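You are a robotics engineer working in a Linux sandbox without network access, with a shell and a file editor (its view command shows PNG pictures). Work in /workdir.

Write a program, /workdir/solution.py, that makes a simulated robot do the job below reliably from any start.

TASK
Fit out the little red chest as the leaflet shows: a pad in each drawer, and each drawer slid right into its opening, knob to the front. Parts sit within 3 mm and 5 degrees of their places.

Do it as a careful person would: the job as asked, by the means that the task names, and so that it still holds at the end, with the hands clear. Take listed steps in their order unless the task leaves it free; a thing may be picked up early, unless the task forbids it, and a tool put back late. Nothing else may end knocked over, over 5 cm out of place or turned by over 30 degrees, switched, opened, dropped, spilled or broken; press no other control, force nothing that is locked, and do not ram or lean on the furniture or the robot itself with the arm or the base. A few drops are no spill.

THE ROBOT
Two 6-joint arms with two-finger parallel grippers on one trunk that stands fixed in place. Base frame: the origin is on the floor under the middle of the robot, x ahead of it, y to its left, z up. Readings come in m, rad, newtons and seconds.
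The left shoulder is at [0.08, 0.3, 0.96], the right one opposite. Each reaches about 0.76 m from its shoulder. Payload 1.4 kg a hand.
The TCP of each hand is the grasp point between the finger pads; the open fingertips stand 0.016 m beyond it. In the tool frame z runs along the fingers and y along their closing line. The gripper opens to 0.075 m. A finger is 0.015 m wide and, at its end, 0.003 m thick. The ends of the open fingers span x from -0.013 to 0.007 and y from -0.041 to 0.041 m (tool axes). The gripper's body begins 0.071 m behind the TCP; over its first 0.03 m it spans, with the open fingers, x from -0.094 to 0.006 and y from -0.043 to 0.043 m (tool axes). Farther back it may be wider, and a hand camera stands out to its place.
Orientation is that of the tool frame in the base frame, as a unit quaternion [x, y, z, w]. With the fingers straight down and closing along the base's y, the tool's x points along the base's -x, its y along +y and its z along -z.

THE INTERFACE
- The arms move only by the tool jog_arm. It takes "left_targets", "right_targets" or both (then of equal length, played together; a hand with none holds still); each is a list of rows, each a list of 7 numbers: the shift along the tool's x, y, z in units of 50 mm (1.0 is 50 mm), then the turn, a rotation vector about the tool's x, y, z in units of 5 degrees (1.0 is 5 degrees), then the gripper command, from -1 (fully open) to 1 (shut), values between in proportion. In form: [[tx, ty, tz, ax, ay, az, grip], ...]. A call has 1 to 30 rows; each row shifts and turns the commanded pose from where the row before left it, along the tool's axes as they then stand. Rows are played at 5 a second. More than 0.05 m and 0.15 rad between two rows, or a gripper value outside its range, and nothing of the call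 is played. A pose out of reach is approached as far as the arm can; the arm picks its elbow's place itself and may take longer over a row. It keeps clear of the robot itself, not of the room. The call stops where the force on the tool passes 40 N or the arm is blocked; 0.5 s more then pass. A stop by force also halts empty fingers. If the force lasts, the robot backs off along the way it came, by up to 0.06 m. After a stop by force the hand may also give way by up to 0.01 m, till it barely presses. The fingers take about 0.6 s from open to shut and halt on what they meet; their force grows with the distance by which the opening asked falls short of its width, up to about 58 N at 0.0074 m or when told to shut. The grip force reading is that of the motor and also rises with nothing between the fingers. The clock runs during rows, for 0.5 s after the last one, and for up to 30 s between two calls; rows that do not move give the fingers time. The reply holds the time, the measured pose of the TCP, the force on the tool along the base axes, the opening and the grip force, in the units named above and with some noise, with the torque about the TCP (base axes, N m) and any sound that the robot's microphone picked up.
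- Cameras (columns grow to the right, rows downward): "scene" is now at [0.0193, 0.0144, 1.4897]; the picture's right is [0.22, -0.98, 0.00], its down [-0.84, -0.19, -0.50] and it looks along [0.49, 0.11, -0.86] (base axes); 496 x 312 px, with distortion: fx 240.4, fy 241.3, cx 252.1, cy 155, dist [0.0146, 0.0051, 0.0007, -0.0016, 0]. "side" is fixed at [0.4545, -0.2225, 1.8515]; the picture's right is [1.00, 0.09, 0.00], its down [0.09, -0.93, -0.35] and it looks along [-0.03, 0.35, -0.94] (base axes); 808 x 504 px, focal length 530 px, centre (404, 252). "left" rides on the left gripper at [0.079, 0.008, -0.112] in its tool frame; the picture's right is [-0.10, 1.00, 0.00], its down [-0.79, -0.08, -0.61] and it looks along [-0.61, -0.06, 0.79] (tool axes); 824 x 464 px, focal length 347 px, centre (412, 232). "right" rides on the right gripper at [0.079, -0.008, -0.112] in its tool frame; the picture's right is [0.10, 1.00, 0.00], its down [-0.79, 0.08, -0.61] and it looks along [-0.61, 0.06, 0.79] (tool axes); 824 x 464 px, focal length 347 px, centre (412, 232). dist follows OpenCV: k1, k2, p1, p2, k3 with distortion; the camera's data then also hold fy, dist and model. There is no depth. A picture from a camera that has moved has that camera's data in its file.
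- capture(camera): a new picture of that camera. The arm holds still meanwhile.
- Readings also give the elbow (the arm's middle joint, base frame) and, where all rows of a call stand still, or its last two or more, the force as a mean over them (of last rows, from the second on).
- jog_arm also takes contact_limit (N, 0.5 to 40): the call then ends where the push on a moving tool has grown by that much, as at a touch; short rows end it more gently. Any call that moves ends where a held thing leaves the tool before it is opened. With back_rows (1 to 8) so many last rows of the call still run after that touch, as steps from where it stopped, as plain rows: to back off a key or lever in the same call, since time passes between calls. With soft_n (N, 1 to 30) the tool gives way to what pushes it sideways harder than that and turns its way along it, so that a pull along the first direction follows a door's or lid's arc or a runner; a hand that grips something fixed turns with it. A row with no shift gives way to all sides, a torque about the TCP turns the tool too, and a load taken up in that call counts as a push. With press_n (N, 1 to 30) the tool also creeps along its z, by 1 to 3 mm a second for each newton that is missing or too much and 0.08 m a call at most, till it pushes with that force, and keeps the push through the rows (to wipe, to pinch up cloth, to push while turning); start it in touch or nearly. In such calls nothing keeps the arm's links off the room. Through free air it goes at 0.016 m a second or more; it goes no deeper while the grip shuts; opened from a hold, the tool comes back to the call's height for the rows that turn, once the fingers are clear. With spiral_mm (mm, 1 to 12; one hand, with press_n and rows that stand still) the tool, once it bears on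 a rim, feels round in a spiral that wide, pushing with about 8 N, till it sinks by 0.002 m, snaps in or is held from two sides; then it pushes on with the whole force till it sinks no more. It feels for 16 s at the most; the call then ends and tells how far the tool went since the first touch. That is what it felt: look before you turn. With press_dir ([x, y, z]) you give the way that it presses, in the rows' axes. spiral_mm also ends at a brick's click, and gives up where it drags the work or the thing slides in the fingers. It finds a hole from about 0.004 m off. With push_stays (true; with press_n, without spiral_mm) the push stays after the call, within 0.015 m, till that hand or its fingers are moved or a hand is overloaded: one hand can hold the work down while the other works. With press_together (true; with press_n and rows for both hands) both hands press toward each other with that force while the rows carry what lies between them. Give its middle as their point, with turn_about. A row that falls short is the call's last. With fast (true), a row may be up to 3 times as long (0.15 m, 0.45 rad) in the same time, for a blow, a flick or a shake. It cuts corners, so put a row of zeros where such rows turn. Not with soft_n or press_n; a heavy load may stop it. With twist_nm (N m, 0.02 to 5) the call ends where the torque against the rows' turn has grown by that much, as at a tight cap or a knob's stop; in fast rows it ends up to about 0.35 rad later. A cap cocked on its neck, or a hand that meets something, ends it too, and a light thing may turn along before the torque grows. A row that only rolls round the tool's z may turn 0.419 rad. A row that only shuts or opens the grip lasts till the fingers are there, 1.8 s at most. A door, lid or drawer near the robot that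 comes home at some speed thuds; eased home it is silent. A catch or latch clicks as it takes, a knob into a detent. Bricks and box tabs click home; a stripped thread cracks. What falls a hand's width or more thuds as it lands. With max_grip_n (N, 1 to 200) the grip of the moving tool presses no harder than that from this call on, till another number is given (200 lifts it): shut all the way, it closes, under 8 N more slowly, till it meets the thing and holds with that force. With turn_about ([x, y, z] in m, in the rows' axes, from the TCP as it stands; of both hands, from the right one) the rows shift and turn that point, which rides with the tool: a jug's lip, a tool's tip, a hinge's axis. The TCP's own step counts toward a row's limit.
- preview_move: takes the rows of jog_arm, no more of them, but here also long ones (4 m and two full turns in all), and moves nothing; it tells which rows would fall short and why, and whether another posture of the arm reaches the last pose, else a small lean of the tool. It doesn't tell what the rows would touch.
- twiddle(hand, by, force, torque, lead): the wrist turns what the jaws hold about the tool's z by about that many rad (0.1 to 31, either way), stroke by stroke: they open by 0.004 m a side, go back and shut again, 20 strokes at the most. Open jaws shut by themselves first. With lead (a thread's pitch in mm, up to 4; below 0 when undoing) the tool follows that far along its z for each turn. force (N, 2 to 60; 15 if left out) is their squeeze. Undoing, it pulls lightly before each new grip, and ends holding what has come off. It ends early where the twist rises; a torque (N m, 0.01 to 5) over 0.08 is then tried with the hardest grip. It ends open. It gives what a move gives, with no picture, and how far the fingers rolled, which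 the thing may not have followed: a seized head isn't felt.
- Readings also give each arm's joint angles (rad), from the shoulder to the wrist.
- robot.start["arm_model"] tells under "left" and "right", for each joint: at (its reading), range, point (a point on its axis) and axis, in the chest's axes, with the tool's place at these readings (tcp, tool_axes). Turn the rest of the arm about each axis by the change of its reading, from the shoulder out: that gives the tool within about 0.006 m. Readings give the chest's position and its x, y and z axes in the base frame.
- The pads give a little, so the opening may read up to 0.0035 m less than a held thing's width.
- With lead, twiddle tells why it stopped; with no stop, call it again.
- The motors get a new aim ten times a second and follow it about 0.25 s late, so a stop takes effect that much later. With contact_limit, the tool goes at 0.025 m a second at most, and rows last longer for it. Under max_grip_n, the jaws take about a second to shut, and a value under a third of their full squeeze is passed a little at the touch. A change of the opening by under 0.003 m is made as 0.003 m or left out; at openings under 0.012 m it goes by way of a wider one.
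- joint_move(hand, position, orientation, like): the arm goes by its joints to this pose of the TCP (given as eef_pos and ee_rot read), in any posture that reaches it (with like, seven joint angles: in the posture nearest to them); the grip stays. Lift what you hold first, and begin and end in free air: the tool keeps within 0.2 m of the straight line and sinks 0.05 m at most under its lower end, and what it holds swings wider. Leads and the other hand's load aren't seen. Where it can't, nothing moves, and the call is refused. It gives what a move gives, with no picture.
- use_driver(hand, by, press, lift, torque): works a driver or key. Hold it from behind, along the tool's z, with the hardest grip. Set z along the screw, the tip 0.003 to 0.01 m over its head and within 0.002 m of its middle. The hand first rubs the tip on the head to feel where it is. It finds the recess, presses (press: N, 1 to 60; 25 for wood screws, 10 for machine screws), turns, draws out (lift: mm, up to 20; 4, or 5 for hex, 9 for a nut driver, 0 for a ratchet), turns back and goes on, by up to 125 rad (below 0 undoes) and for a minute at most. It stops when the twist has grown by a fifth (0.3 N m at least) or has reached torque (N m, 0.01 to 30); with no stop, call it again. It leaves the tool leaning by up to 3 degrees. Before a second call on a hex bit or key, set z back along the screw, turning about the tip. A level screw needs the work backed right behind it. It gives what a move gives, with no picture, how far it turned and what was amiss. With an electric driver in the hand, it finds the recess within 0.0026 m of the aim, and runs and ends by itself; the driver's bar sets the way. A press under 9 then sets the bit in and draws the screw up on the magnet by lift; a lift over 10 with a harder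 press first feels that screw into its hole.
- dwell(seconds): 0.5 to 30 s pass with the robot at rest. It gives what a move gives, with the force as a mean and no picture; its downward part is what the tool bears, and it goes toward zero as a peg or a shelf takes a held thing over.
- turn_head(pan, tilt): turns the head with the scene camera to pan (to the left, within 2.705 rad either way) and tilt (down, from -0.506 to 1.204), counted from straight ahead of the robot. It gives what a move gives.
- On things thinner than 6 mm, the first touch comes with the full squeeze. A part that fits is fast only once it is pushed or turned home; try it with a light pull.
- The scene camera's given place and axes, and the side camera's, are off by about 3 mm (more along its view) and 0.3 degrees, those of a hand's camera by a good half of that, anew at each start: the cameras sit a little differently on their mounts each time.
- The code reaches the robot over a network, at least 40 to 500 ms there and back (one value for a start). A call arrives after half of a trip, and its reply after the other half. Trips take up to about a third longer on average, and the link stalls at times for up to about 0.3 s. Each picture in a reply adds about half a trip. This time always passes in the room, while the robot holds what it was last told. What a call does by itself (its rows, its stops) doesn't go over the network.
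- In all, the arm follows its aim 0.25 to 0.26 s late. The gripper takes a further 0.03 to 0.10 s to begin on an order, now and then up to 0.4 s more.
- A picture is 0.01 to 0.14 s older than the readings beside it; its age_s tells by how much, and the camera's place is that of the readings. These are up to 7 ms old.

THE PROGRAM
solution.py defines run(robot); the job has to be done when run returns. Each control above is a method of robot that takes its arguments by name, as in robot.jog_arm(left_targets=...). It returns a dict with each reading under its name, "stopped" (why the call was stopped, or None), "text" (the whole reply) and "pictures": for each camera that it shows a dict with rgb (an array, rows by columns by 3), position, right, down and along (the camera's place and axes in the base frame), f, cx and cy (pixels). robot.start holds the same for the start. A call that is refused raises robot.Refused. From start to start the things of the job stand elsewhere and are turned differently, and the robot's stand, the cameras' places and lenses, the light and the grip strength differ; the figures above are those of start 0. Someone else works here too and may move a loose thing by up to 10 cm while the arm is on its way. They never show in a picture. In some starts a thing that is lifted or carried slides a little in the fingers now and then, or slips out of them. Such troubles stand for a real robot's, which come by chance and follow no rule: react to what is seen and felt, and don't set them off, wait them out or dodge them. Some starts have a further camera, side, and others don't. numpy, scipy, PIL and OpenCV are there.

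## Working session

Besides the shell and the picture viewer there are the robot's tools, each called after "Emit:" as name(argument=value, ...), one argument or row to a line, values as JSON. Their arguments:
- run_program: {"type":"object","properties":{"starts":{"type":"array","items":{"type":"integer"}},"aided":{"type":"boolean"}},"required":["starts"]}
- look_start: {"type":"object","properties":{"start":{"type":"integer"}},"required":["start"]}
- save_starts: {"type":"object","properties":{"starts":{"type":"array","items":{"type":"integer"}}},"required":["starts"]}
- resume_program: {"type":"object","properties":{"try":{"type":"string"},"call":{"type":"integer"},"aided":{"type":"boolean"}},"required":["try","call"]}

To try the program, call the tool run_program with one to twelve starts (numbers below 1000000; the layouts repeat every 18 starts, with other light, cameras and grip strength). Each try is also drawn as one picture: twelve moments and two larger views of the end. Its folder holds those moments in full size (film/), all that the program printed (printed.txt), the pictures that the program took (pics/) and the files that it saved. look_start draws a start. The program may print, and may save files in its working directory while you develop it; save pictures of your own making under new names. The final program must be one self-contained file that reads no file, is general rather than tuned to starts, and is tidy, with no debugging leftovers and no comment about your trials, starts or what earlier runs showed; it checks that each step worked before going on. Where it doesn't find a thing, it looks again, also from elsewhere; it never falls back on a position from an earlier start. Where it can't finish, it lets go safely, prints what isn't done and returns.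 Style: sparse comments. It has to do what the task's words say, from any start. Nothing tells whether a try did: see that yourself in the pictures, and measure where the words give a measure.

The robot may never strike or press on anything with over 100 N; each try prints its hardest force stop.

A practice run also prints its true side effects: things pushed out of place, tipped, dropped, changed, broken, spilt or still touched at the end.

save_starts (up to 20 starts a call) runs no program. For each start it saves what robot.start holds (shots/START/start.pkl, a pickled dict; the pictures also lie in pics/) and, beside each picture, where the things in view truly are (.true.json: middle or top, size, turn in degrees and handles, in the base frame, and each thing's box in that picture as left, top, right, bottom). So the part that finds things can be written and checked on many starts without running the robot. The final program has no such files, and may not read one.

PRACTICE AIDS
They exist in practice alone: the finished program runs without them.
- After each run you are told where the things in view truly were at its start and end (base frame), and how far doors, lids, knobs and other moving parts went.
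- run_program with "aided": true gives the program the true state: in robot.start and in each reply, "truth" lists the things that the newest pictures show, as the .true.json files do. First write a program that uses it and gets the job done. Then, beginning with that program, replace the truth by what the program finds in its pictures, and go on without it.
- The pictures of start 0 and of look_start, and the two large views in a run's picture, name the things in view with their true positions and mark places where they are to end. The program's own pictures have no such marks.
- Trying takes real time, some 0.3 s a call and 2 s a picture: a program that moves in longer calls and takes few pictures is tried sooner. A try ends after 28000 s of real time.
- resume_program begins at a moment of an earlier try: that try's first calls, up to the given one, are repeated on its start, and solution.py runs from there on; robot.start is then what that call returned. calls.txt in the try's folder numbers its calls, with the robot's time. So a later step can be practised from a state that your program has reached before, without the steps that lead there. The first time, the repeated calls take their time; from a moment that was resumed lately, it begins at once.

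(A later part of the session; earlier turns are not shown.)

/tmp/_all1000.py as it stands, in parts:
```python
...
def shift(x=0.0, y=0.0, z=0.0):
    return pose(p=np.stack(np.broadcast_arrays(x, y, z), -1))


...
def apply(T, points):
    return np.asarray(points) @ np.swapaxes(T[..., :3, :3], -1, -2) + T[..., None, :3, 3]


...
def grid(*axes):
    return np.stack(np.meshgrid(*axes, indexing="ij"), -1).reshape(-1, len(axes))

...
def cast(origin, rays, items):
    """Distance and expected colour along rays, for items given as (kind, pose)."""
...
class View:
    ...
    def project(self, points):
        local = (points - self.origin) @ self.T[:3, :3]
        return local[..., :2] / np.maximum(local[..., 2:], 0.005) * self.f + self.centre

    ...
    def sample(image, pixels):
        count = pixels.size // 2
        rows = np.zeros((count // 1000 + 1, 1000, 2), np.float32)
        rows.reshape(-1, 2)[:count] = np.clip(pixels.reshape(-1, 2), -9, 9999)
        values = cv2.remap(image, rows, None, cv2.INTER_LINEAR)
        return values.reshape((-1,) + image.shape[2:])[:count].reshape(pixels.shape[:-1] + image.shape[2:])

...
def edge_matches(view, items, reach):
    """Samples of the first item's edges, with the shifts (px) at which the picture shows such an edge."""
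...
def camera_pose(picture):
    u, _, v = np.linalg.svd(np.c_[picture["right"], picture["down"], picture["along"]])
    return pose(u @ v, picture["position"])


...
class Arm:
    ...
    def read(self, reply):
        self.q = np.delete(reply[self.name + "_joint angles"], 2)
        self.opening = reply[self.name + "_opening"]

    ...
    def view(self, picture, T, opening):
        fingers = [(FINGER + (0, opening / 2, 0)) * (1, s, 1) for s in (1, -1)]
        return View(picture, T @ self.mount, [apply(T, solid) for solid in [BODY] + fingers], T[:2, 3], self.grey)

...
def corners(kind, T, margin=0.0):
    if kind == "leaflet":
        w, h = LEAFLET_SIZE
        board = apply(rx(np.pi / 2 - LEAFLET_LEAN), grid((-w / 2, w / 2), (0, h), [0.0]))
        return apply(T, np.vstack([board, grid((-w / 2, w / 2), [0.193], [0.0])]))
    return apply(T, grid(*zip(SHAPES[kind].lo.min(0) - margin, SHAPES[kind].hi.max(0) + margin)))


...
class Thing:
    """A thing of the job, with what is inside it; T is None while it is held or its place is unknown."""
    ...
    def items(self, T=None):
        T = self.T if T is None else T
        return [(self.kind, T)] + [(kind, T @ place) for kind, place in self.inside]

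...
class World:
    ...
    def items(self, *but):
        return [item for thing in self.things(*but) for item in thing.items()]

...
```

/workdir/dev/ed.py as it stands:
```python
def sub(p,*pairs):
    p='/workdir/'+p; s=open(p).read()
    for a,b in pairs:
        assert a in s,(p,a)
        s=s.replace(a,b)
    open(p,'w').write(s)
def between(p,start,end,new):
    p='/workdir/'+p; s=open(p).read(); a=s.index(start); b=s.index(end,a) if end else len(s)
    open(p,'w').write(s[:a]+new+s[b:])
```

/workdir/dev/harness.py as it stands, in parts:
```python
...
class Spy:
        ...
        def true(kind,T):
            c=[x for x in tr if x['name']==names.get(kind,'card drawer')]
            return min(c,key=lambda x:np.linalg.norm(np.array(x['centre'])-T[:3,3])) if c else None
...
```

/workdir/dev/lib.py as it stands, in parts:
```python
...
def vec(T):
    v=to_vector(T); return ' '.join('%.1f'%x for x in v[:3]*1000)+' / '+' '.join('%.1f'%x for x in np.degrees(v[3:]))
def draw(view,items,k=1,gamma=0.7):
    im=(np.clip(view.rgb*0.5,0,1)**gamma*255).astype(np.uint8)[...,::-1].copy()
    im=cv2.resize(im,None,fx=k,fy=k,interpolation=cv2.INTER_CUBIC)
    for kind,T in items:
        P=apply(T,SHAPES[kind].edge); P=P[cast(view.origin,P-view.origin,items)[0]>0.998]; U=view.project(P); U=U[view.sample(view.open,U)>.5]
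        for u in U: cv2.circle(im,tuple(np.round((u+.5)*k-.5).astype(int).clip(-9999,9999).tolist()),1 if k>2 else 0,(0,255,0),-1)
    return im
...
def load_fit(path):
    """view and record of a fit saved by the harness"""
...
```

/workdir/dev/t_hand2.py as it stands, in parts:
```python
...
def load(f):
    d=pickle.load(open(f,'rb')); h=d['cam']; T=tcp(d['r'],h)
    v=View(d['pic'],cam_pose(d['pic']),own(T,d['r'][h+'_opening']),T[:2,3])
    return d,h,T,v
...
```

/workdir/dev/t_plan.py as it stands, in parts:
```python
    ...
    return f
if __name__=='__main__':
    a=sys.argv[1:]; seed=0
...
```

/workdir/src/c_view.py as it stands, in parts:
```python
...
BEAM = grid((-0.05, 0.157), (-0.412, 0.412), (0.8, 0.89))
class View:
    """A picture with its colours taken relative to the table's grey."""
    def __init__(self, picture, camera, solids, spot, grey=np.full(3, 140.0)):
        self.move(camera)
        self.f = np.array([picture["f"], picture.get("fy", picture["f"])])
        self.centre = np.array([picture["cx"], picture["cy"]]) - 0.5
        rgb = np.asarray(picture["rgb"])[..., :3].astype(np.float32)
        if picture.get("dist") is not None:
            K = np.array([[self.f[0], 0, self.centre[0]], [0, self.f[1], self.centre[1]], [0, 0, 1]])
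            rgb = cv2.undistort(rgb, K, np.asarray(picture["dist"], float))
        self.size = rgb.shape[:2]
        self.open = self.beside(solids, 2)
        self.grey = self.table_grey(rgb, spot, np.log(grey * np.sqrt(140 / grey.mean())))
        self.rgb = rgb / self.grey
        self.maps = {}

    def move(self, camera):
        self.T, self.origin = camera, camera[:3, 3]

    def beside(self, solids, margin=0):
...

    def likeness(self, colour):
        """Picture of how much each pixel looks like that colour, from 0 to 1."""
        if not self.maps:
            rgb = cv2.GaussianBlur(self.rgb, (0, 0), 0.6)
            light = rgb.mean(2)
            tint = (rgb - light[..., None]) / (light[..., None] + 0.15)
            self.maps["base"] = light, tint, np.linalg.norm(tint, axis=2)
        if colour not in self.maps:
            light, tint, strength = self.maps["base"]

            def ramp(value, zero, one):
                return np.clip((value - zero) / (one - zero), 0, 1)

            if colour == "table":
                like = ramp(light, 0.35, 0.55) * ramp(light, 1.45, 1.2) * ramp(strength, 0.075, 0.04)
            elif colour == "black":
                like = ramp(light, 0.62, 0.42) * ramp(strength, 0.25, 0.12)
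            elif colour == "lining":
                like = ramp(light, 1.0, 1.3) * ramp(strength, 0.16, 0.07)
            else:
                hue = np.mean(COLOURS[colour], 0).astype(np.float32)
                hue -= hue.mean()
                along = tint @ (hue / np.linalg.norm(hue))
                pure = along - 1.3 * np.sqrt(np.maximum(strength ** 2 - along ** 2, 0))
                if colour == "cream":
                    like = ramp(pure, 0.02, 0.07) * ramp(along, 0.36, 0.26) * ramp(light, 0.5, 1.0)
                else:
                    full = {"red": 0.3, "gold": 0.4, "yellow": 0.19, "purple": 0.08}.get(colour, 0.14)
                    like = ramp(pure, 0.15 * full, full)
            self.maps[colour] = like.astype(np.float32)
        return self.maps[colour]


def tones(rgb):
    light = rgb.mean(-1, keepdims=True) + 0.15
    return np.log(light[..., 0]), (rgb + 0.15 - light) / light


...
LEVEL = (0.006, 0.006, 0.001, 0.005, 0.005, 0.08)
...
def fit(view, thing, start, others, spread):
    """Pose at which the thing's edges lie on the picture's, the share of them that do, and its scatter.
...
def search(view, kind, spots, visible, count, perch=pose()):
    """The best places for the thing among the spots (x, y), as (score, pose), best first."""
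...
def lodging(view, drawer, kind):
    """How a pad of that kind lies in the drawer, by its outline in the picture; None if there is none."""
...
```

View /workdir/dev/a.png

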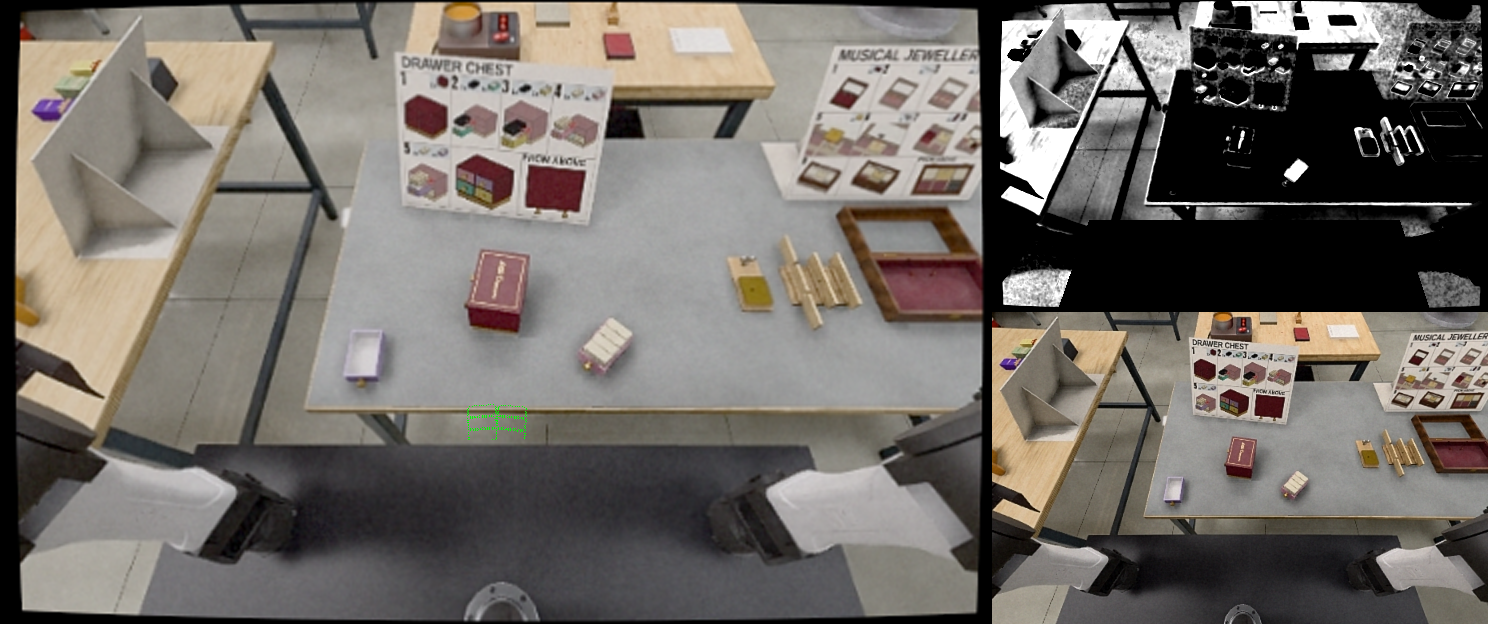

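```bash
cd /workdir/dev; python3 - <<'E'
from ed import *
sub('/workdir/src/c_view.py',
("""        self.rgb = rgb / self.grey
        self.maps = {}
""","""        self.rgb = rgb / self.grey
        red, green, blue = np.moveaxis(self.rgb, 2, 0)
        burnt = np.clip((rgb[..., 0] - 246) / 6, 0, 1)
        red += burnt * np.maximum(green + 0.4 * (green - blue) - red, 0)
        self.maps = {}
"""))
between('/workdir/src/c_view.py','    def likeness(self, colour):','def tones(rgb):','''    def likeness(self, colour):
        if colour not in self.maps:
            self.maps[colour] = likeness(cv2.GaussianBlur(self.rgb, (0, 0), 0.6), colour)
        return self.maps[colour]


def ramp(value, zero, one):
    return np.clip((value - zero) / (one - zero), 0, 1)


def likeness(rgb, colour):
    """How much each pixel looks like that colour, from 0 to 1."""
    light = rgb.mean(-1)
    tint = (rgb - light[..., None]) / (light[..., None] + 0.15)
    strength = np.linalg.norm(tint, axis=-1)
    if colour == "table":
        return ramp(light, 0.35, 0.55) * ramp(light, 1.45, 1.2) * ramp(strength, 0.075, 0.04)
    if colour == "black":
        return ramp(light, 0.62, 0.42) * ramp(strength, 0.25, 0.12)
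    if colour == "lining":
        return ramp(light, 1.0, 1.3) * ramp(strength, 0.16, 0.07)
    hue = np.mean(COLOURS[colour], 0).astype(np.float32)
    hue -= hue.mean()
    along = tint @ (hue / np.linalg.norm(hue))
    pure = along - 1.3 * np.sqrt(np.maximum(strength ** 2 - along ** 2, 0))
    if colour == "cream":
        return ramp(pure, 0.02, 0.07) * ramp(along, 0.36, 0.26) * ramp(light, 0.5, 1.0)
    full = {"red": 0.3, "gold": 0.4, "yellow": 0.19, "purple": 0.08}.get(colour, 0.14)
    return ramp(pure, 0.15 * full, full)


''')
sub('/workdir/src/c_view.py',("""        burnt = np.clip((rgb[..., 0] - 246) / 6, 0, 1)
        red += burnt * np.maximum(green + 0.4 * (green - blue) - red, 0)
""","""        # Overexposure clips red first, which would turn cream greenish.
        red += ramp(rgb[..., 0], 246, 252) * np.maximum(green + 0.4 * (green - blue) - red, 0)
"""))
E
sed -n '/def likeness(self/,/^def edge_m/p' ../src/c_view.py | tail -12; ls ../shots | wc -l; ls ../shots | tr '\n' ' '; cat > t_x.py <<'E'
from lib import *
import json
v,d=load_fit('/workdir/runs/024_start7/f0411_pink.pkl')
import lib; lib.note=print
t=Thing('pink'); t.T=d['result'][0]; lodging(v,t,'cream')
fs=sorted(glob.glob('/workdir/runs/024_start7/pics/*scene.png'))
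f=fs[-5]; j=json.load(open(f[:-3]+'json')); pic=dict(j,rgb=cv2.imread(f)[...,::-1]); 
v=View(pic,camera_pose(pic),[BEAM],(0.45,0))
for s,T in search(v,'cream',grid(np.arange(.15,.3,.01),np.arange(-.3,.3,.01)),v.open,4): print('phantom',vec(T),'%.2f %.2f'%(s,fit(v,Thing('cream'),T,[],LEVEL)[1]))
rows={}
for sh in sorted(glob.glob('/workdir/shots/*'))[:60]:
    st=pickle.load(open(sh+'/start.pkl','rb')); pic=st['pictures']['scene']; v=View(pic,camera_pose(pic),[BEAM],(0.45,0))
    tr=json.load(open(glob.glob(sh+'/pics/*scene.true.json')[0])); tr=tr if isinstance(tr,list) else tr.get('things',tr)
    for t in tr:
        k={'ring pad':'cream','brooch pad':'black'}.get(t['name'])
        if k:
            c=np.array(t.get('centre',t.get('middle'))[:2]); r=search(v,k,c+grid(*[(-.01,0,.01)]*2),v.open,1)
            if r: rows.setdefault(k,[]).append((r[0][0],fit(v,Thing(k),r[0][1],[],LEVEL)[1]))
for k,r in rows.items():
    r=np.array(r); print(k,len(r),np.percentile(r,[0,2,5,10,50],axis=0).T,np.percentile(r.sum(1),[0,2,5,10,50]))
E
python3 t_x.py
```

```text
                    full = {"red": 0.3, "gold": 0.4, "yellow": 0.19, "purple": 0.08}.get(colour, 0.14)
                    like = ramp(pure, 0.15 * full, full)
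            self.maps[colour] = like.astype(np.float32)
        return self.maps[colour]


def tones(rgb):
    light = rgb.mean(-1, keepdims=True) + 0.15
    return np.log(light[..., 0]), (rgb + 0.15 - light) / light


def edge_matches(view, items, reach):
18
0 1 10 11 12 13 14 15 16 17 2 3 4 5 6 7 8 9     lodging -0.14 106 -0.14 seen 1.00
phantom 212.0 51.0 740.0 / 0.0 0.0 95.7 0.75 0.15
phantom 212.0 64.0 740.0 / 0.0 0.0 96.9 0.73 0.16
phantom 212.0 36.0 740.0 / 0.0 0.0 95.7 0.70 0.25
phantom 210.0 6.0 740.0 / 0.0 0.0 91.1 0.62 0.24
black 35 [[0.41 0.41 0.45 0.5  0.91]
 [0.13 0.17 0.23 0.27 0.72]] [0.54 0.62 0.67 0.8  1.67]
cream 31 [[0.37 0.38 0.38 0.52 0.89]
 [0.19 0.22 0.31 0.39 0.75]] [0.62 0.67 0.74 0.9  1.65]Traceback (most recent call last):
  File "<stdin>", line 2, in <module>
  File "/workdir/dev/ed.py", line 2, in sub
    p='/workdir/'+p; s=open(p).read()
                       ~~~~^^^
FileNotFoundError: [Errno 2] No such file or directory: '/workdir//workdir/src/c_view.py'
```

```bash
cd /workdir/dev; cp -r ../src ../src_bak024; python3 - <<'E'
from ed import *
sub('src/c_view.py',
("""        self.rgb = rgb / self.grey
        self.maps = {}
""","""        self.rgb = rgb / self.grey
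        # Overexposure clips red first, which would turn cream greenish.
        red, green, blue = np.moveaxis(self.rgb, 2, 0)
        red += ramp(rgb[..., 0], 246, 252) * np.maximum(green + 0.4 * (green - blue) - red, 0)
        self.maps = {}
"""))
between('src/c_view.py','    def likeness(self, colour):','def tones(rgb):','''    def likeness(self, colour):
        if colour not in self.maps:
            self.maps[colour] = likeness(cv2.GaussianBlur(self.rgb, (0, 0), 0.6), colour)
        return self.maps[colour]


def ramp(value, zero, one):
    return np.clip((value - zero) / (one - zero), 0, 1)


def likeness(rgb, colour):
    """How much each pixel looks like that colour, from 0 to 1."""
    light = rgb.mean(-1)
    tint = (rgb - light[..., None]) / (light[..., None] + 0.15)
    strength = np.linalg.norm(tint, axis=-1)
    if colour == "table":
        return ramp(light, 0.35, 0.55) * ramp(light, 1.45, 1.2) * ramp(strength, 0.075, 0.04)
    if colour == "black":
        return ramp(light, 0.62, 0.42) * ramp(strength, 0.25, 0.12)
    if colour == "lining":
        return ramp(light, 1.0, 1.3) * ramp(strength, 0.16, 0.07)
    hue = np.mean(COLOURS[colour], 0).astype(np.float32)
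    hue -= hue.mean()
    along = tint @ (hue / np.linalg.norm(hue))
    pure = along - 1.3 * np.sqrt(np.maximum(strength ** 2 - along ** 2, 0))
    if colour == "cream":
        return ramp(pure, 0.02, 0.07) * ramp(along, 0.36, 0.26) * ramp(light, 0.5, 1.0)
    full = {"red": 0.3, "gold": 0.4, "yellow": 0.19, "purple": 0.08}.get(colour, 0.14)
    return ramp(pure, 0.15 * full, full)


''')
E
grep -n "def tones" ../src/c_view.py; python3 t_x.py | head -1
```

```text
101:def tones(rgb):
    lodging 0.13 106 0.13 seen 1.00
```

```bash
cd /workdir/dev; cat > t_lodge.py <<'E'
from lib import *
import lib,collections
out=collections.defaultdict(list); cur=[]
lib.note=lambda *a: cur.append(a)
for f in sorted(glob.glob('/workdir/runs/02[24]_*/f*.pkl')):
    k=f.split('_')[-1][:-4]
    if k not in DRAWERS: continue
    d=pickle.load(open(f,'rb'))
    if d['spread']!=ROUGH or d['result'][1]<0.5 or not d['truth'] or d['result'][0][2,3]>0.75: continue
    T=d['result'][0]; pads=[t for t in d['truth'] if 'pad' in t['name'] and np.hypot(*(np.array(t['centre'][:2])-T[:2,3]))<0.025 and t['centre'][2]<0.78]
    state='empty' if not pads else 'seated' if max(p['centre'][2] for p in pads)<0.7555 else 'lodged'
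    v,d=load_fit(f); t=Thing(k); t.T=T; cur.clear(); r=lodging(v,t,PADS[DRAWERS.index(k)])
    s0=float(cur[0][0].split()[1]); s1=float(cur[0][2])
    out[k,state].append((s0,s1-s0,f[14:]))
for k,r in sorted(out.items()):
    a=np.array([x[:2] for x in r]); print(k,len(r),'s0',np.percentile(a[:,0],[0,5,50,95,100]),'lead',np.percentile(a[:,1],[0,5,50,95,100]))
pickle.dump(dict(out),open('lodge.pkl','wb'))
E
timeout 550 python3 t_lodge.py
```

```text
('pink', 'empty') 24 s0 [-0.45 -0.45 -0.45 -0.44 -0.25] lead [0.04 0.05 0.09 0.15 0.35]
('pink', 'lodged') 3 s0 [0.19 0.2  0.24 0.32 0.33] lead [0.02 0.03 0.09 0.33 0.36]
('pink', 'seated') 50 s0 [0.23 0.24 0.32 0.4  0.4 ] lead [-0.24 -0.07 -0.02  0.01  0.02]
('purple', 'empty') 23 s0 [-0.45 -0.45 -0.45 -0.45 -0.45] lead [-0.02  0.03  0.08  0.12  0.12]
('purple', 'lodged') 37 s0 [0.3  0.31 0.33 0.39 0.41] lead [0.02 0.04 0.14 0.17 0.31]
('purple', 'seated') 47 s0 [0.2  0.21 0.31 0.36 0.37] lead [-0.13 -0.08 -0.01  0.01  0.04]
('teal', 'empty') 27 s0 [-0.45 -0.45 -0.44 -0.38 -0.27] lead [0.02 0.02 0.07 0.45 0.55]
('teal', 'seated') 62 s0 [0.22 0.34 0.45 0.52 0.53] lead [-0.15 -0.08 -0.02  0.01  0.03]
('yellow', 'empty') 29 s0 [-0.45 -0.45 -0.45 -0.41 -0.4 ] lead [-0.01  0.03  0.13  0.25  0.28]
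('yellow', 'seated') 55 s0 [0.27 0.31 0.41 0.5  0.51] lead [-0.13 -0.1  -0.02  0.01  0.02]
```

```bash
cd /workdir/dev; cat > t_held.py <<'E'
from lib import *
import re,collections
from multiprocessing import Pool
def discord(view, thing, poses, others, colours):
    box = view.project(np.vstack([corners(thing.kind, T) for T in poses])).clip(0, view.size[::-1])
    pixels = grid(*np.linspace(box.min(0), box.max(0), 50).T)
    seen, rays = view.sample(view.open, pixels), view.rays(pixels)
    drawn = np.array([cast(view.origin, rays, thing.items(T) + others)[1] for T in poses])
    own = np.isfinite(cast(view.origin, rays, thing.items(poses[0]))[0])
    return sum(abs(likeness(drawn, c) - view.sample(view.likeness(c), pixels)) @ seen for c in colours) / (own @ seen + 1)
def cands(v,t,T0,tool_,others,colours):
    close=fit(v,t,T0,others,GRIPPED); fits=[close,fit(v,t,close[0],others,SLIPPED)]
    fits+=[fit(v,t,tool_@ry(s)@inv(tool_)@T0,others,SLIPPED) for s in (0.2,-0.2,0.4,-0.4)]
    D=discord(v,t,[f[0] for f in fits],others,colours)
    return [(f[0],f[1],x) for f,x in zip(fits,D)]
def job(a):
    f,count,line=a; v,d=load_fit(f); t=Thing(d['kind']); t.inside=d['inside']; T0=d['start']; tool_=d['tool']
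    if count>=6: T0=tool_@ry(0.4)@inv(tool_)@T0
    colours=[d['kind'] if isinstance(d['kind'],str) else d['kind'][0]]+[k for k,_ in t.inside]
    rng=np.random.default_rng(int(f.split('/')[-1][1:5])); s=rng.choice([-1,1])*rng.uniform(.12,.35)
    T1=tool_@ry(s)@shift(rng.normal()*.003,0,rng.normal()*.003)@inv(tool_)@T0
    return dict(f=f,kind=d['kind'],T0=T0,T1=T1,line=line,a=cands(v,t,T0,tool_,d['others'],colours),b=cands(v,t,T1,tool_,d['others'],colours))
jobs=[]
for run in sorted(glob.glob('/workdir/runs/02[24]_*')):
    L=open(run+'/log.txt').read().split('\n')
    for f in sorted(glob.glob(run+'/f*.pkl')):
        n=int(f.split('/')[-1][1:5]); k=f.split('_')[-1][:-4]
        if k=='chest': continue
        d=pickle.load(open(f,'rb'))
        if d['spread']!=SLIPPED: continue
        idx=[i for i,l in enumerate(L) if l.startswith('      fit %d '%n) and (("('"+k[2:]) in l if k[:2]=='sq' else k in l)]
        if not idx: continue
        line=L[idx[-1]+1] if 'in-hand' in L[idx[-1]+1] else ''
        sup=float(L[idx[0]].split(' moved')[0].split()[-1])
        if sup<0.6 or n%5==0: jobs.append((f,len(idx),line))
print(len(jobs))
with Pool(2) as p: R=p.map(job,jobs,4)
pickle.dump(R,open('held.pkl','wb'))
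E
OMP_NUM_THREADS=1 OPENBLAS_NUM_THREADS=1 timeout 570 python3 t_held.py
```

```text
391
```

```bash
cd /workdir/dev; cat > t_held2.py <<'E'
from lib import *
R=pickle.load(open('held.pkl','rb'))
P=grid([0],(-.04,.04),[.015])
def far(A,B): return np.linalg.norm(apply(A,P)-apply(B,P),axis=1).max()*1000
def old(c):
    T,s,_=c[1] if c[1][1]>max(c[0][1]+.07,.4) else c[0]
    if s<0.55:
        for x in c[2:]:
            if x[1]>max(s+.07,.4): T,s,_=x
    return T
def new(c,lam,m1,m2,gate=9):
    val=[x[1]-lam*x[2]-m for x,m in zip(c,[0,m1]+[m2]*4)]
    k=int(val[1]>val[0])
    if c[k][1]<gate: k=np.argmax(val)
    return c[k][0]
if __name__=='__main__':
  for name,fn in [('old',old)]+[(str(p),functools.partial(lambda c,p:new(c,*p),p=p)) for p in [(1,.07,.1),(2,.07,.1),(3,.07,.1),(3,.1,.15),(5,.1,.15),(5,.15,.25),(3,.1,.15,.6),(3,.1,.15,.55)]]:
    moved=np.array([far(fn(r['a']),r['T0']) for r in R]); rec=np.array([far(fn(r['b']),fn(r['a'])) for r in R])
    print(name,'moved>5:',(moved>5).sum(),'>10:',(moved>10).sum(),'| recovery miss>4:',(rec>4).sum(),'>8:',(rec>8).sum(),'of',len(R))
  for r in R:
    a,b=old(r['a']),new(r['a'],3,.1,.15)
    if max(far(a,r['T0']),far(b,r['T0']))>6: print(r['f'][14:-4],'old %.0f new %.0f'%(far(a,r['T0']),far(b,r['T0'])),' '.join('%.0f:%.2f/%.2f'%(far(x[0],r['T0']),x[1],x[2]) for x in r['a']),r['line'][19:].replace('tilt ',''))
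E
python3 t_held2.py
```

```text
old moved>5: 45 >10: 24 | recovery miss>4: 102 >8: 59 of 391
(1, 0.07, 0.1) moved>5: 49 >10: 37 | recovery miss>4: 92 >8: 46 of 391
(2, 0.07, 0.1) moved>5: 55 >10: 36 | recovery miss>4: 87 >8: 45 of 391
(3, 0.07, 0.1) moved>5: 50 >10: 30 | recovery miss>4: 76 >8: 38 of 391
(3, 0.1, 0.15) moved>5: 41 >10: 23 | recovery miss>4: 78 >8: 36 of 391
(5, 0.1, 0.15) moved>5: 42 >10: 23 | recovery miss>4: 72 >8: 32 of 391
(5, 0.15, 0.25) moved>5: 36 >10: 18 | recovery miss>4: 77 >8: 35 of 391
(3, 0.1, 0.15, 0.6) moved>5: 38 >10: 20 | recovery miss>4: 84 >8: 41 of 391
(3, 0.1, 0.15, 0.55) moved>5: 29 >10: 13 | recovery miss>4: 85 >8: 40 of 391
022_start0/f1136_sqblack old 6 new 6 0:0.16/0.25 6:0.76/0.06 6:0.77/0.06 6:0.76/0.06 22:0.57/0.34 6:0.76/0.06 
022_start0/f1140_sqblack old 8 new 8 0:0.25/0.34 6:0.39/0.17 8:0.43/0.16 4:0.41/0.30 25:0.39/0.32 21:0.36/0.46 
022_start0/f1357_sqcream old 6 new 7 1:0.22/0.37 6:0.48/0.25 7:0.51/0.24 5:0.48/0.25 20:0.00/0.32 24:0.31/0.45 
022_start10/f0176_teal old 31 new 31 0:0.19/0.42 7:0.24/0.44 17:0.62/0.18 7:0.23/0.44 31:0.81/0.16 7:0.23/0.42 
022_start10/f0184_teal old 17 new 31 0:0.13/0.56 17:0.66/0.34 17:0.66/0.34 7:0.22/0.44 31:0.73/0.31 11:0.17/0.64 
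022_start10/f0422_pink old 16 new 16 0:0.44/0.24 1:0.43/0.24 16:0.83/0.30 1:0.43/0.24 29:0.87/0.33 21:0.20/0.30 
022_start10/f0429_pink old 30 new 0 0:0.50/0.50 0:0.51/0.50 16:0.60/0.66 0:0.51/0.50 30:0.79/0.69 33:0.20/0.56  [ 0.6  0.3 -0.5] est 7 true 6
022_start11/f0025_sqblack old 9 new 9 0:0.23/0.47 9:0.72/0.52 9:0.52/0.35 9:0.72/0.52 21:0.28/0.45 15:0.46/0.75 
022_start11/f0215_yellow old 7 new 7 1:0.32/0.57 7:0.74/0.52 7:0.74/0.52 7:0.74/0.52 31:0.49/0.52 31:0.23/0.91  [-0.1  2.9  0.8] est 1 true 1
022_start11/f0229_yellow old 16 new 16 1:0.44/0.18 1:0.43/0.18 16:0.87/0.18 1:0.47/0.18 26:0.27/0.18 8:0.22/0.29 
022_start11/f0247_yellow old 1 new 17 1:0.58/0.24 1:0.59/0.25 17:0.82/0.22 1:0.58/0.25 33:0.86/0.25 3:0.36/0.28 
022_start11/f0252_yellow old 1 new 35 1:0.57/0.23 2:0.57/0.23 15:0.48/0.13 1:0.58/0.23 35:0.88/0.12 1:0.56/0.23  [-0.4 -1.   2.7] est 23 true 21
022_start11/f0279_yellow old 36 new 36 0:0.46/0.53 0:0.47/0.53 10:0.31/0.56 2:0.43/0.53 36:0.69/0.52 26:0.12/0.87  [-0.5  1.4  0.1] est 0 true 0
022_start13/f0055_teal old 1 new 17 1:0.62/0.20 2:0.62/0.21 17:0.83/0.21 2:0.62/0.21 32:0.83/0.28 19:0.21/0.43  [ 2.5 -6.3  2.2] est 6 true 7
022_start13/f0071_teal old 16 new 16 0:0.54/0.51 1:0.56/0.51 16:0.77/0.53 10:0.25/0.54 32:0.70/0.56 18:0.18/0.69  [ 0.5  0.9 -0. ] est 1 true 1
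022_start13/f0321_purple old 15 new 15 0:0.54/0.23 0:0.55/0.23 15:0.87/0.29 19:0.26/0.34 31:0.87/0.33 19:0.24/0.34 
022_start2/f0188_yellow old 1 new 17 1:0.57/0.19 2:0.58/0.19 17:0.89/0.16 2:0.58/0.19 29:0.22/0.18 10:0.26/0.28 
022_start2/f0191_yellow old 1 new 17 1:0.61/0.14 1:0.61/0.15 17:0.85/0.11 1:0.61/0.15 34:0.83/0.20 20:0.18/0.44  [1.1 0.3 0.7] est 21 true 22
022_start2/f0265_pink old 33 new 0 0:0.40/0.12 1:0.40/0.12 1:0.40/0.12 0:0.40/0.12 33:0.59/0.15 0:0.40/0.12 
022_start2/f0296_pink old 34 new 0 0:0.41/0.12 1:0.42/0.12 1:0.42/0.12 1:0.42/0.12 34:0.66/0.16 1:0.37/0.13 
022_start2/f0302_pink old 32 new 0 0:0.38/0.20 0:0.38/0.20 0:0.38/0.20 0:0.38/0.20 32:0.53/0.24 25:0.14/0.34 
022_start5/f0433_sqblack old 8 new 8 0:0.38/0.17 8:0.70/0.09 8:0.70/0.09 11:0.42/0.28 8:0.70/0.09 23:0.37/0.39 
022_start6/f0033_sqblack old 10 new 0 0:0.52/0.24 4:0.56/0.27 10:0.61/0.34 2:0.47/0.25 11:0.61/0.35 19:0.49/0.26  [-0.6  0.1  0.4] est 11 true 10
022_start6/f0035_sqblack old 8 new 0 0:0.50/0.19 8:0.58/0.27 10:0.60/0.29 6:0.54/0.25 12:0.59/0.31 19:0.38/0.30  [-1.8  1.4 -4.4] est 4 true 11
022_start6/f0332_sqcream old 12 new 1 1:0.41/0.30 3:0.40/0.31 12:0.71/0.50 3:0.40/0.31 20:0.00/0.47 18:0.26/0.41 
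022_start6/f0334_sqcream old 7 new 0 0:0.47/0.34 2:0.50/0.34 7:0.60/0.43 2:0.49/0.34 21:0.00/0.50 15:0.37/0.46 
022_start9/f0241_yellow old 8 new 8 1:0.37/0.41 8:0.60/0.33 8:0.60/0.33 4:0.45/0.41 33:0.75/0.40 18:0.31/0.60  [1.4 2.6 0.5] est 12 true 13
022_start9/f0244_yellow old 16 new 0 0:0.54/0.61 2:0.57/0.61 16:0.74/0.63 2:0.57/0.61 30:0.71/0.64 42:0.14/1.12  [ 0.9  0.5 -0. ] est 7 true 8
022_start9/f0254_yellow old 17 new 0 0:0.53/0.61 2:0.56/0.61 17:0.74/0.64 2:0.56/0.61 31:0.71/0.64 17:0.20/0.76  [ 1.   0.9 -0.2] est 7 true 7
022_start9/f0266_yellow old 33 new 33 0:0.45/0.57 1:0.46/0.57 0:0.44/0.57 1:0.46/0.57 33:0.71/0.58 32:0.14/0.75  [-0.4  4.2 -0.9] est 1 true 2
022_start9/f0344_pink old 32 new 0 0:0.46/0.48 6:0.42/0.48 8:0.41/0.47 1:0.45/0.48 32:0.66/0.52 32:0.12/1.24  [ 0.5  0.1 -0.2] est 0 true 0
024_start0/f0070_sqblack old 8 new 0 0:0.51/0.16 0:0.51/0.16 8:0.58/0.22 0:0.51/0.16 22:0.06/0.75 19:0.32/0.43  [-0.4 -5.1 -0.6] est 9 true 3
024_start0/f0072_sqblack old 9 new 9 0:0.37/0.20 9:0.67/0.18 13:0.31/0.34 8:0.62/0.17 27:0.09/0.33 20:0.26/0.38  [ 1.2 -7.3  2.2] est 16 true 18
024_start1/f0173_teal old 34 new 0 0:0.54/0.66 0:0.56/0.66 1:0.52/0.66 0:0.56/0.66 34:0.69/0.76 27:0.12/0.77  [-0.4  1.  -0.8] est 0 true 0
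024_start10/f0240_teal old 33 new 33 3:0.45/0.65 3:0.47/0.64 16:0.14/0.69 33:0.67/0.24 37:0.15/1.20 33:0.67/0.24 
024_start12/f0234_sqblack old 24 new 0 0:0.54/0.34 2:0.51/0.34 13:0.47/0.52 2:0.49/0.33 24:0.72/0.64 20:0.46/0.43 
024_start12/f0338_sqcream old 25 new 0 0:0.39/0.40 3:0.35/0.41 4:0.35/0.41 3:0.35/0.41 25:0.51/0.41 28:0.38/0.61  [ 0.7 -4.5 -5.7] est 15 true 11
024_start12/f0492_sqcream old 36 new 36 1:0.37/0.53 2:0.38/0.53 7:0.57/0.59 2:0.38/0.53 36:0.72/0.53 22:0.31/0.68  [ -0.3  -8.1 -14.7] est 17 true 12
024_start14/f0116_sqblack old 2 new 10 2:0.37/0.73 12:0.43/0.80 10:0.36/0.45 11:0.37/0.91 20:0.26/0.49 21:0.37/1.01 
024_start14/f0122_sqblack old 0 new 23 0:0.53/0.57 1:0.51/0.55 0:0.54/0.57 0:0.52/0.57 23:0.17/0.33 22:0.45/0.87  [0.1 0.8 0.6] est 12 true 12
024_start14/f0189_yellow old 0 new 30 0:0.58/0.23 0:0.58/0.23 16:0.85/0.20 0:0.58/0.23 30:0.88/0.20 12:0.35/0.36 
024_start15/f0320_sqcream old 0 new 28 0:0.52/0.61 1:0.52/0.62 0:0.52/0.61 1:0.52/0.62 14:0.28/0.68 28:0.30/0.42  [1.3 3.5 0.1] est 12 true 12
024_start2/f0169_yellow old 1 new 29 1:0.58/0.17 1:0.58/0.18 17:0.89/0.13 2:0.58/0.18 29:0.90/0.13 2:0.59/0.19 
024_start3/f0509_sqcream old 8 new 1 1:0.33/0.37 3:0.35/0.36 8:0.43/0.45 4:0.30/0.39 20:0.00/0.52 27:0.29/0.52 
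024_start3/f0513_sqcream old 10 new 9 0:0.45/0.42 9:0.44/0.34 10:0.65/0.52 9:0.45/0.34 32:0.41/0.47 9:0.46/0.34  [-1.3 -4.3  3.6] est 18 true 4
024_start3/f0516_sqcream old 9 new 10 0:0.00/0.70 0:0.00/0.70 30:0.35/0.60 9:0.42/0.50 31:0.37/0.68 10:0.45/0.49  [-1.5 -2.7  2.6] est 2 true 3
024_start3/f0585_purple old 0 new 33 0:0.63/0.21 1:0.65/0.20 14:0.46/0.14 2:0.65/0.21 33:0.76/0.16 20:0.19/0.42  [-0.7  1.1 -0.2] est 0 true 0
024_start4/f0309_sqblack old 7 new 7 4:0.47/0.87 4:0.50/0.87 7:0.55/0.81 4:0.48/0.86 21:0.52/0.97 21:0.41/1.01 
024_start4/f0312_sqblack old 23 new 8 2:0.51/1.20 8:0.09/0.72 17:0.40/0.99 23:0.71/1.06 17:0.38/0.99 23:0.71/1.06  [-0.4 -2.1  1. ] est 0 true 0
024_start4/f0465_sqcream old 10 new 4 4:0.50/0.36 5:0.48/0.37 10:0.59/0.46 4:0.50/0.36 20:0.00/0.44 5:0.50/0.36 
024_start4/f0467_sqcream old 0 new 7 0:0.57/0.65 0:0.57/0.65 10:0.00/0.77 7:0.49/0.56 39:0.32/0.63 15:0.40/0.66  [ 0.6 -2.3  4.4] est 11 true 6
024_start4/f0469_sqcream old 0 new 7 0:0.58/0.66 0:0.58/0.66 10:0.00/0.76 7:0.51/0.57 39:0.40/0.65 20:0.35/0.75  [0.5 0.1 3.6] est 12 true 7
024_start5/f0201_teal old 32 new 0 0:0.52/0.60 0:0.54/0.60 7:0.58/1.03 0:0.53/0.60 32:0.61/0.64 35:0.11/0.96  [ -0.    2.8 -14.9] est 22 true 1
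024_start5/f0203_teal old 0 new 32 0:0.56/1.14 2:0.56/1.13 8:0.53/1.18 31:0.33/0.97 31:0.15/1.73 32:0.34/0.96  [ -0.2   0.1 -21.4] est 1 true 20
024_start7/f0027_sqblack old 0 new 19 0:0.56/0.39 1:0.59/0.40 8:0.52/0.46 1:0.59/0.40 30:0.27/0.47 19:0.46/0.26 
024_start7/f0440_sqcream old 9 new 0 0:0.36/0.49 8:0.43/0.50 9:0.44/0.50 7:0.38/0.50 20:0.00/0.61 15:0.31/0.55  [0.4 0.1 3.7] est 11 true 11
```

```bash
cd /workdir/dev; cat > t_x.py <<'E'
from lib import *
R={r['f'][14:-4]:r for r in pickle.load(open('held.pkl','rb'))}
rows=[]
for name,ks in (('024_start2/f0169_yellow',(0,2,4)),('022_start11/f0229_yellow',(0,2,4)),('024_start12/f0492_sqcream',(0,2,4))):
    r=R[name]; v,d=load_fit(r['f']); t=Thing(d['kind']); t.inside=d['inside']
    rows.append(np.hstack([draw(v,t.items(r['a'][k][0]),2)[:600,430:1220] for k in ks]))
cv2.imwrite('a.png',cv2.resize(np.vstack(rows),None,fx=.6,fy=.6,interpolation=cv2.INTER_AREA))
E
python3 t_x.py
```

```text
(no output)
```

View /workdir/dev/a.png

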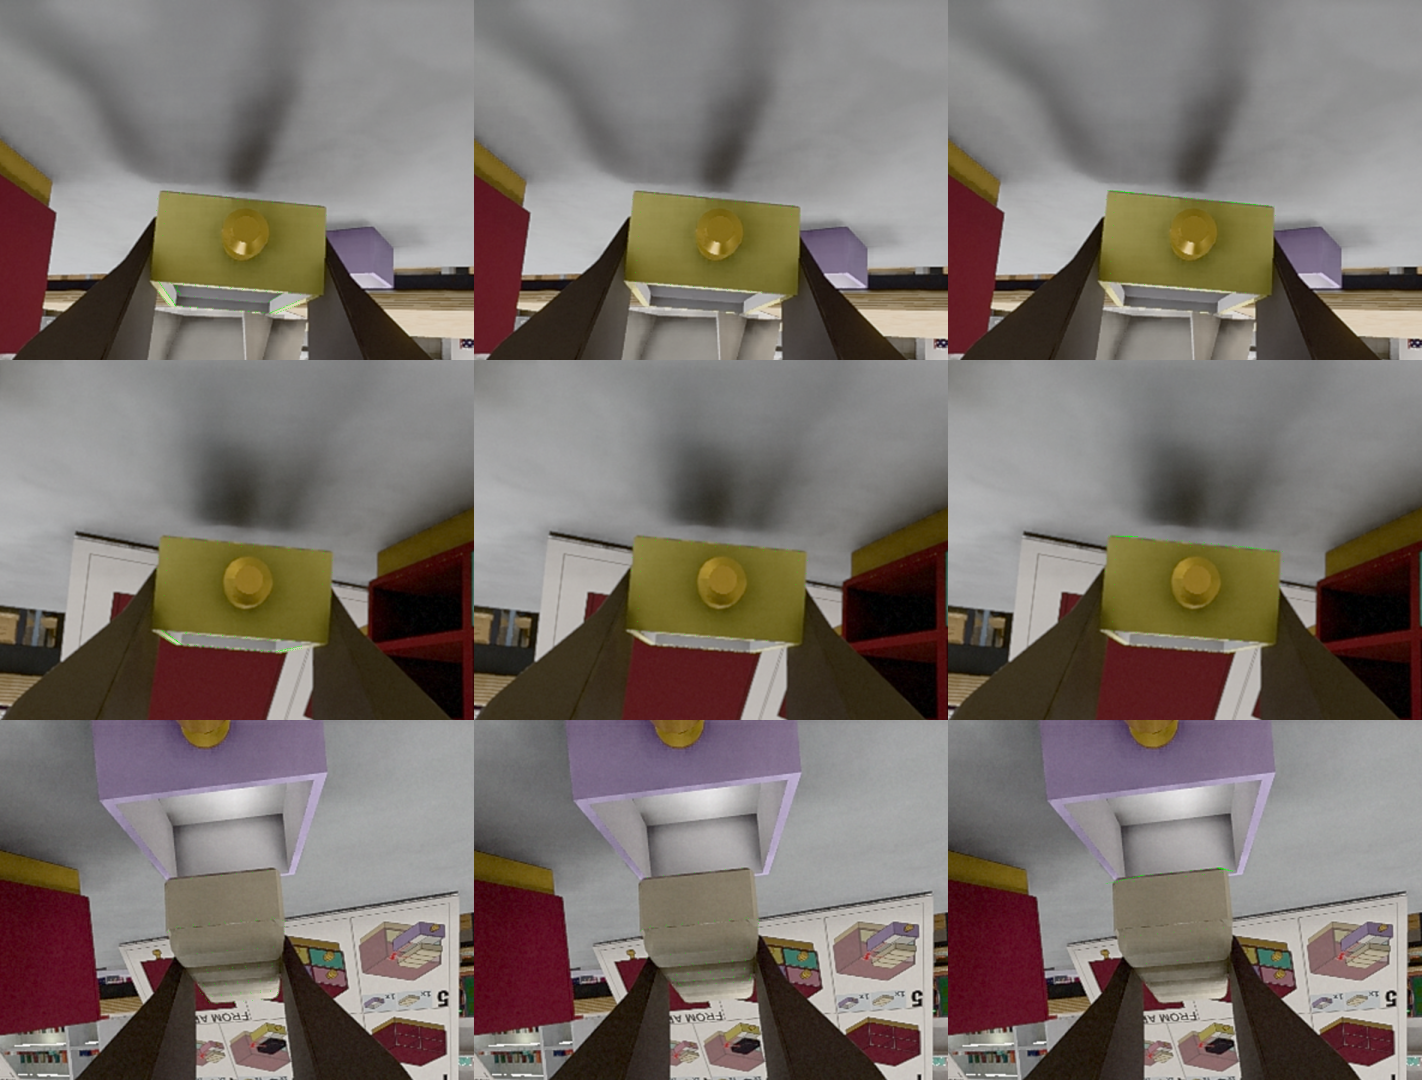

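```bash
cd /workdir/dev; cat > t_held3.py <<'E'
from lib import *
from multiprocessing import Pool
def job(r):
    v,d=load_fit(r['f']); t=Thing(d['kind']); t.inside=d['inside']
    for k in 'ab': r[k]=[x[:3]+(len(edge_matches(v,t.items(x[0])+d['others'],3)[0]),) for x in r[k]]
    return r
R=pickle.load(open('held.pkl','rb'))
with Pool(2) as p: R=p.map(job,R,4)
pickle.dump(R,open('held.pkl','wb'))
E
OMP_NUM_THREADS=1 OPENBLAS_NUM_THREADS=1 python3 t_held3.py; cat > t_held2.py <<'E'
from lib import *
R=pickle.load(open('held.pkl','rb'))
P=grid([0],(-.04,.04),[.015])
def far(A,B): return np.linalg.norm(apply(A,P)-apply(B,P),axis=1).max()*1000
def base(c): return c[1] if c[1][1]>max(c[0][1]+.07,.4) else c[0]
def noswing(c): return base(c)[0]
def old(c):
    T,s=base(c)[:2]
    if s<0.55:
        for x in c[2:]:
            if x[1]>max(s+.07,.4): T,s=x[:2]
    return T
def new(c,gate,m1,m2,lam):
    n=max(x[3] for x in c[:2])
    val=[x[1]*x[3]/max(n,x[3],1)-lam*x[2]-m for x,m in zip(c,[0,m1]+[m2]*4)]
    val=[v if i==0 or c[i][1]>.4 else -9 for i,v in enumerate(val)]
    k=int(val[1]>val[0])
    if c[k][1]<gate: k=np.argmax(val)
    return c[k][0]
if __name__=='__main__':
  for name,fn in [('noswing',noswing),('old',old)]+[(str(p),functools.partial(lambda c,p:new(c,*p),p=p)) for p in [(0,.07,.1,0),(.55,.07,.1,0),(.55,.07,.15,0),(.45,.07,.15,0),(.55,.07,.15,.5),(.55,.07,.15,1),(.55,.07,.2,1),(.45,.07,.2,1),(.55,.07,.2,2)]]:
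    moved=np.array([far(fn(r['a']),r['T0']) for r in R]); rec=np.array([far(fn(r['b']),noswing(r['a'])) for r in R])
    print(name,'moved>5:',(moved>5).sum(),'>10:',(moved>10).sum(),'| recovery miss>4:',(rec>4).sum(),'>8:',(rec>8).sum(),'>20',(rec>20).sum(),'of',len(R))
  for r in R:
    b=new(r['a'],.55,.07,.15,1)
    if far(b,r['T0'])>6: print(r['f'][14:-4],'new %.0f'%far(b,r['T0']),' '.join('%.0f:%.2f/%.2f/%d'%(far(x[0],r['T0']),*x[1:]) for x in r['a']),r['line'][19:].replace('tilt ',''))
E
python3 t_held2.py
```

```text
noswing moved>5: 12 >10: 1 | recovery miss>4: 140 >8: 95 >20 40 of 391
old moved>5: 45 >10: 24 | recovery miss>4: 102 >8: 61 >20 29 of 391
(0, 0.07, 0.1, 0) moved>5: 14 >10: 2 | recovery miss>4: 142 >8: 97 >20 41 of 391
(0.55, 0.07, 0.1, 0) moved>5: 26 >10: 12 | recovery miss>4: 101 >8: 59 >20 26 of 391
(0.55, 0.07, 0.15, 0) moved>5: 23 >10: 10 | recovery miss>4: 105 >8: 64 >20 27 of 391
(0.45, 0.07, 0.15, 0) moved>5: 20 >10: 7 | recovery miss>4: 108 >8: 65 >20 23 of 391
(0.55, 0.07, 0.15, 0.5) moved>5: 23 >10: 9 | recovery miss>4: 97 >8: 54 >20 23 of 391
(0.55, 0.07, 0.15, 1) moved>5: 19 >10: 5 | recovery miss>4: 90 >8: 47 >20 17 of 391
(0.55, 0.07, 0.2, 1) moved>5: 19 >10: 5 | recovery miss>4: 93 >8: 48 >20 17 of 391
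(0.45, 0.07, 0.2, 1) moved>5: 18 >10: 4 | recovery miss>4: 100 >8: 54 >20 16 of 391
(0.55, 0.07, 0.2, 2) moved>5: 20 >10: 5 | recovery miss>4: 88 >8: 45 >20 16 of 391
022_start0/f1136_sqblack new 6 0:0.16/0.25/44 6:0.76/0.06/43 6:0.77/0.06/43 6:0.76/0.06/43 22:0.57/0.34/25 6:0.76/0.06/42 
022_start0/f1140_sqblack new 8 0:0.25/0.34/42 6:0.39/0.17/50 8:0.43/0.16/41 4:0.41/0.30/40 25:0.39/0.32/44 21:0.36/0.46/39 
022_start10/f0176_teal new 17 0:0.19/0.42/173 7:0.24/0.44/165 17:0.62/0.18/177 7:0.23/0.44/165 31:0.81/0.16/31 7:0.23/0.42/163 
022_start10/f0184_teal new 17 0:0.13/0.56/168 17:0.66/0.34/177 17:0.66/0.34/177 7:0.22/0.44/170 31:0.73/0.31/31 11:0.17/0.64/157 
022_start10/f0422_pink new 29 0:0.44/0.24/174 1:0.43/0.24/175 16:0.83/0.30/30 1:0.43/0.24/175 29:0.87/0.33/161 21:0.20/0.30/155 
022_start11/f0025_sqblack new 9 0:0.23/0.47/55 9:0.72/0.52/53 9:0.52/0.35/48 9:0.72/0.52/53 21:0.28/0.45/23 15:0.46/0.75/47 
022_start11/f0215_yellow new 7 1:0.32/0.57/177 7:0.74/0.52/175 7:0.74/0.52/175 7:0.74/0.52/175 31:0.49/0.52/32 31:0.23/0.91/154  [-0.1  2.9  0.8] est 1 true 1
022_start11/f0469_sqcream new 6 0:0.40/0.35/99 6:0.47/0.34/100 6:0.47/0.35/99 7:0.46/0.35/102 6:0.46/0.34/100 7:0.46/0.35/102  [-0.2 -1.5  3.3] est 12 true 11
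022_start5/f0433_sqblack new 8 0:0.38/0.17/40 8:0.70/0.09/43 8:0.70/0.09/43 11:0.42/0.28/39 8:0.70/0.09/43 23:0.37/0.39/41 
022_start9/f0241_yellow new 8 1:0.37/0.41/156 8:0.60/0.33/166 8:0.60/0.33/166 4:0.45/0.41/149 33:0.75/0.40/30 18:0.31/0.60/138  [1.4 2.6 0.5] est 12 true 13
024_start0/f0072_sqblack new 9 0:0.37/0.20/38 9:0.67/0.18/47 13:0.31/0.34/45 8:0.62/0.17/45 27:0.09/0.33/58 20:0.26/0.38/36  [ 1.2 -7.3  2.2] est 16 true 18
024_start10/f0240_teal new 33 3:0.45/0.65/31 3:0.47/0.64/31 16:0.14/0.69/139 33:0.67/0.24/166 37:0.15/1.20/89 33:0.67/0.24/166 
024_start12/f0492_sqcream new 36 1:0.37/0.53/59 2:0.38/0.53/54 7:0.57/0.59/32 2:0.38/0.53/55 36:0.72/0.53/81 22:0.31/0.68/89  [ -0.3  -8.1 -14.7] est 17 true 12
024_start3/f0513_sqcream new 9 0:0.45/0.42/36 9:0.44/0.34/75 10:0.65/0.52/13 9:0.45/0.34/74 32:0.41/0.47/66 9:0.46/0.34/74  [-1.3 -4.3  3.6] est 18 true 4
024_start3/f0516_sqcream new 10 0:0.00/0.70/13 0:0.00/0.70/13 30:0.35/0.60/56 9:0.42/0.50/74 31:0.37/0.68/49 10:0.45/0.49/74  [-1.5 -2.7  2.6] est 2 true 3
```

```bash
cd /workdir/runs; grep -h "to go" 02[24]_*/log.txt | tr -d '[]' | awk '{h=sqrt($2*$2+$4*$4); b=int(h); c[b]++} END{for(k in c) print k, c[k]}' | sort -n | tr '\n' ';'; echo; grep -h "miss" 02[24]_*/log.txt | grep -v "to go\|!!" | tr -d '[]' | awk '{h=sqrt($2*$2+$3*$3+$4*$4); b=int(h); c[b]++} END{for(k in c) print k, c[k]}' | sort -n | tr '\n' ';'; echo; grep -h "play" 02[24]_*/log.txt | grep -v free | wc -l;  grep  "play" 02[24]_*/log.txt | grep -v free | cut -c1-110 | head -20
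```

```text
0 84;1 65;2 1;3 2;15 1;32 1;
1 9;2 24;3 28;4 12;5 3;15 1;
12
022_start10/log.txt:      play 160 36  lag [ -9.   9. -17.] at [504. -87. 833.] q3 1.13
022_start5/log.txt:      play 999 10  lag [ -8.   3. -20.] at [654.  46. 776.] q3 1.36
024_start0/log.txt:      play 97 30  lag [ 52. -15.  -7.] at [258. 274. 759.] q3 2.41
024_start0/log.txt:      play 98 2  lag [ 52. -15.  -7.] at [258. 274. 759.] q3 2.41
024_start1/log.txt:      play 74 32  lag [-17.  -1. -11.] at [516.  90. 834.] q3 1.83
024_start10/log.txt:      play 53 12  lag [ 18.  -2. -12.] at [233. -72. 761.] q3 1.57
024_start10/log.txt:      play 54 2  lag [ 17.  -1. -12.] at [233. -73. 762.] q3 1.57
024_start10/log.txt:      play 92 12  lag [28.  3. -9.] at [245. -93. 759.] q3 2.13
024_start10/log.txt:      play 93 2  lag [28.  3. -9.] at [246. -93. 758.] q3 2.13
024_start12/log.txt:      play 26 17  lag [ 17.   9. -14.] at [ 245. -143.  764.] q3 1.80
024_start12/log.txt:      play 27 2  lag [ 17.   9. -14.] at [ 245. -143.  764.] q3 1.80
024_start12/log.txt:      play 440 24  lag [ -9.  -2. -18.] at [703.   7. 769.] q3 0.73
```

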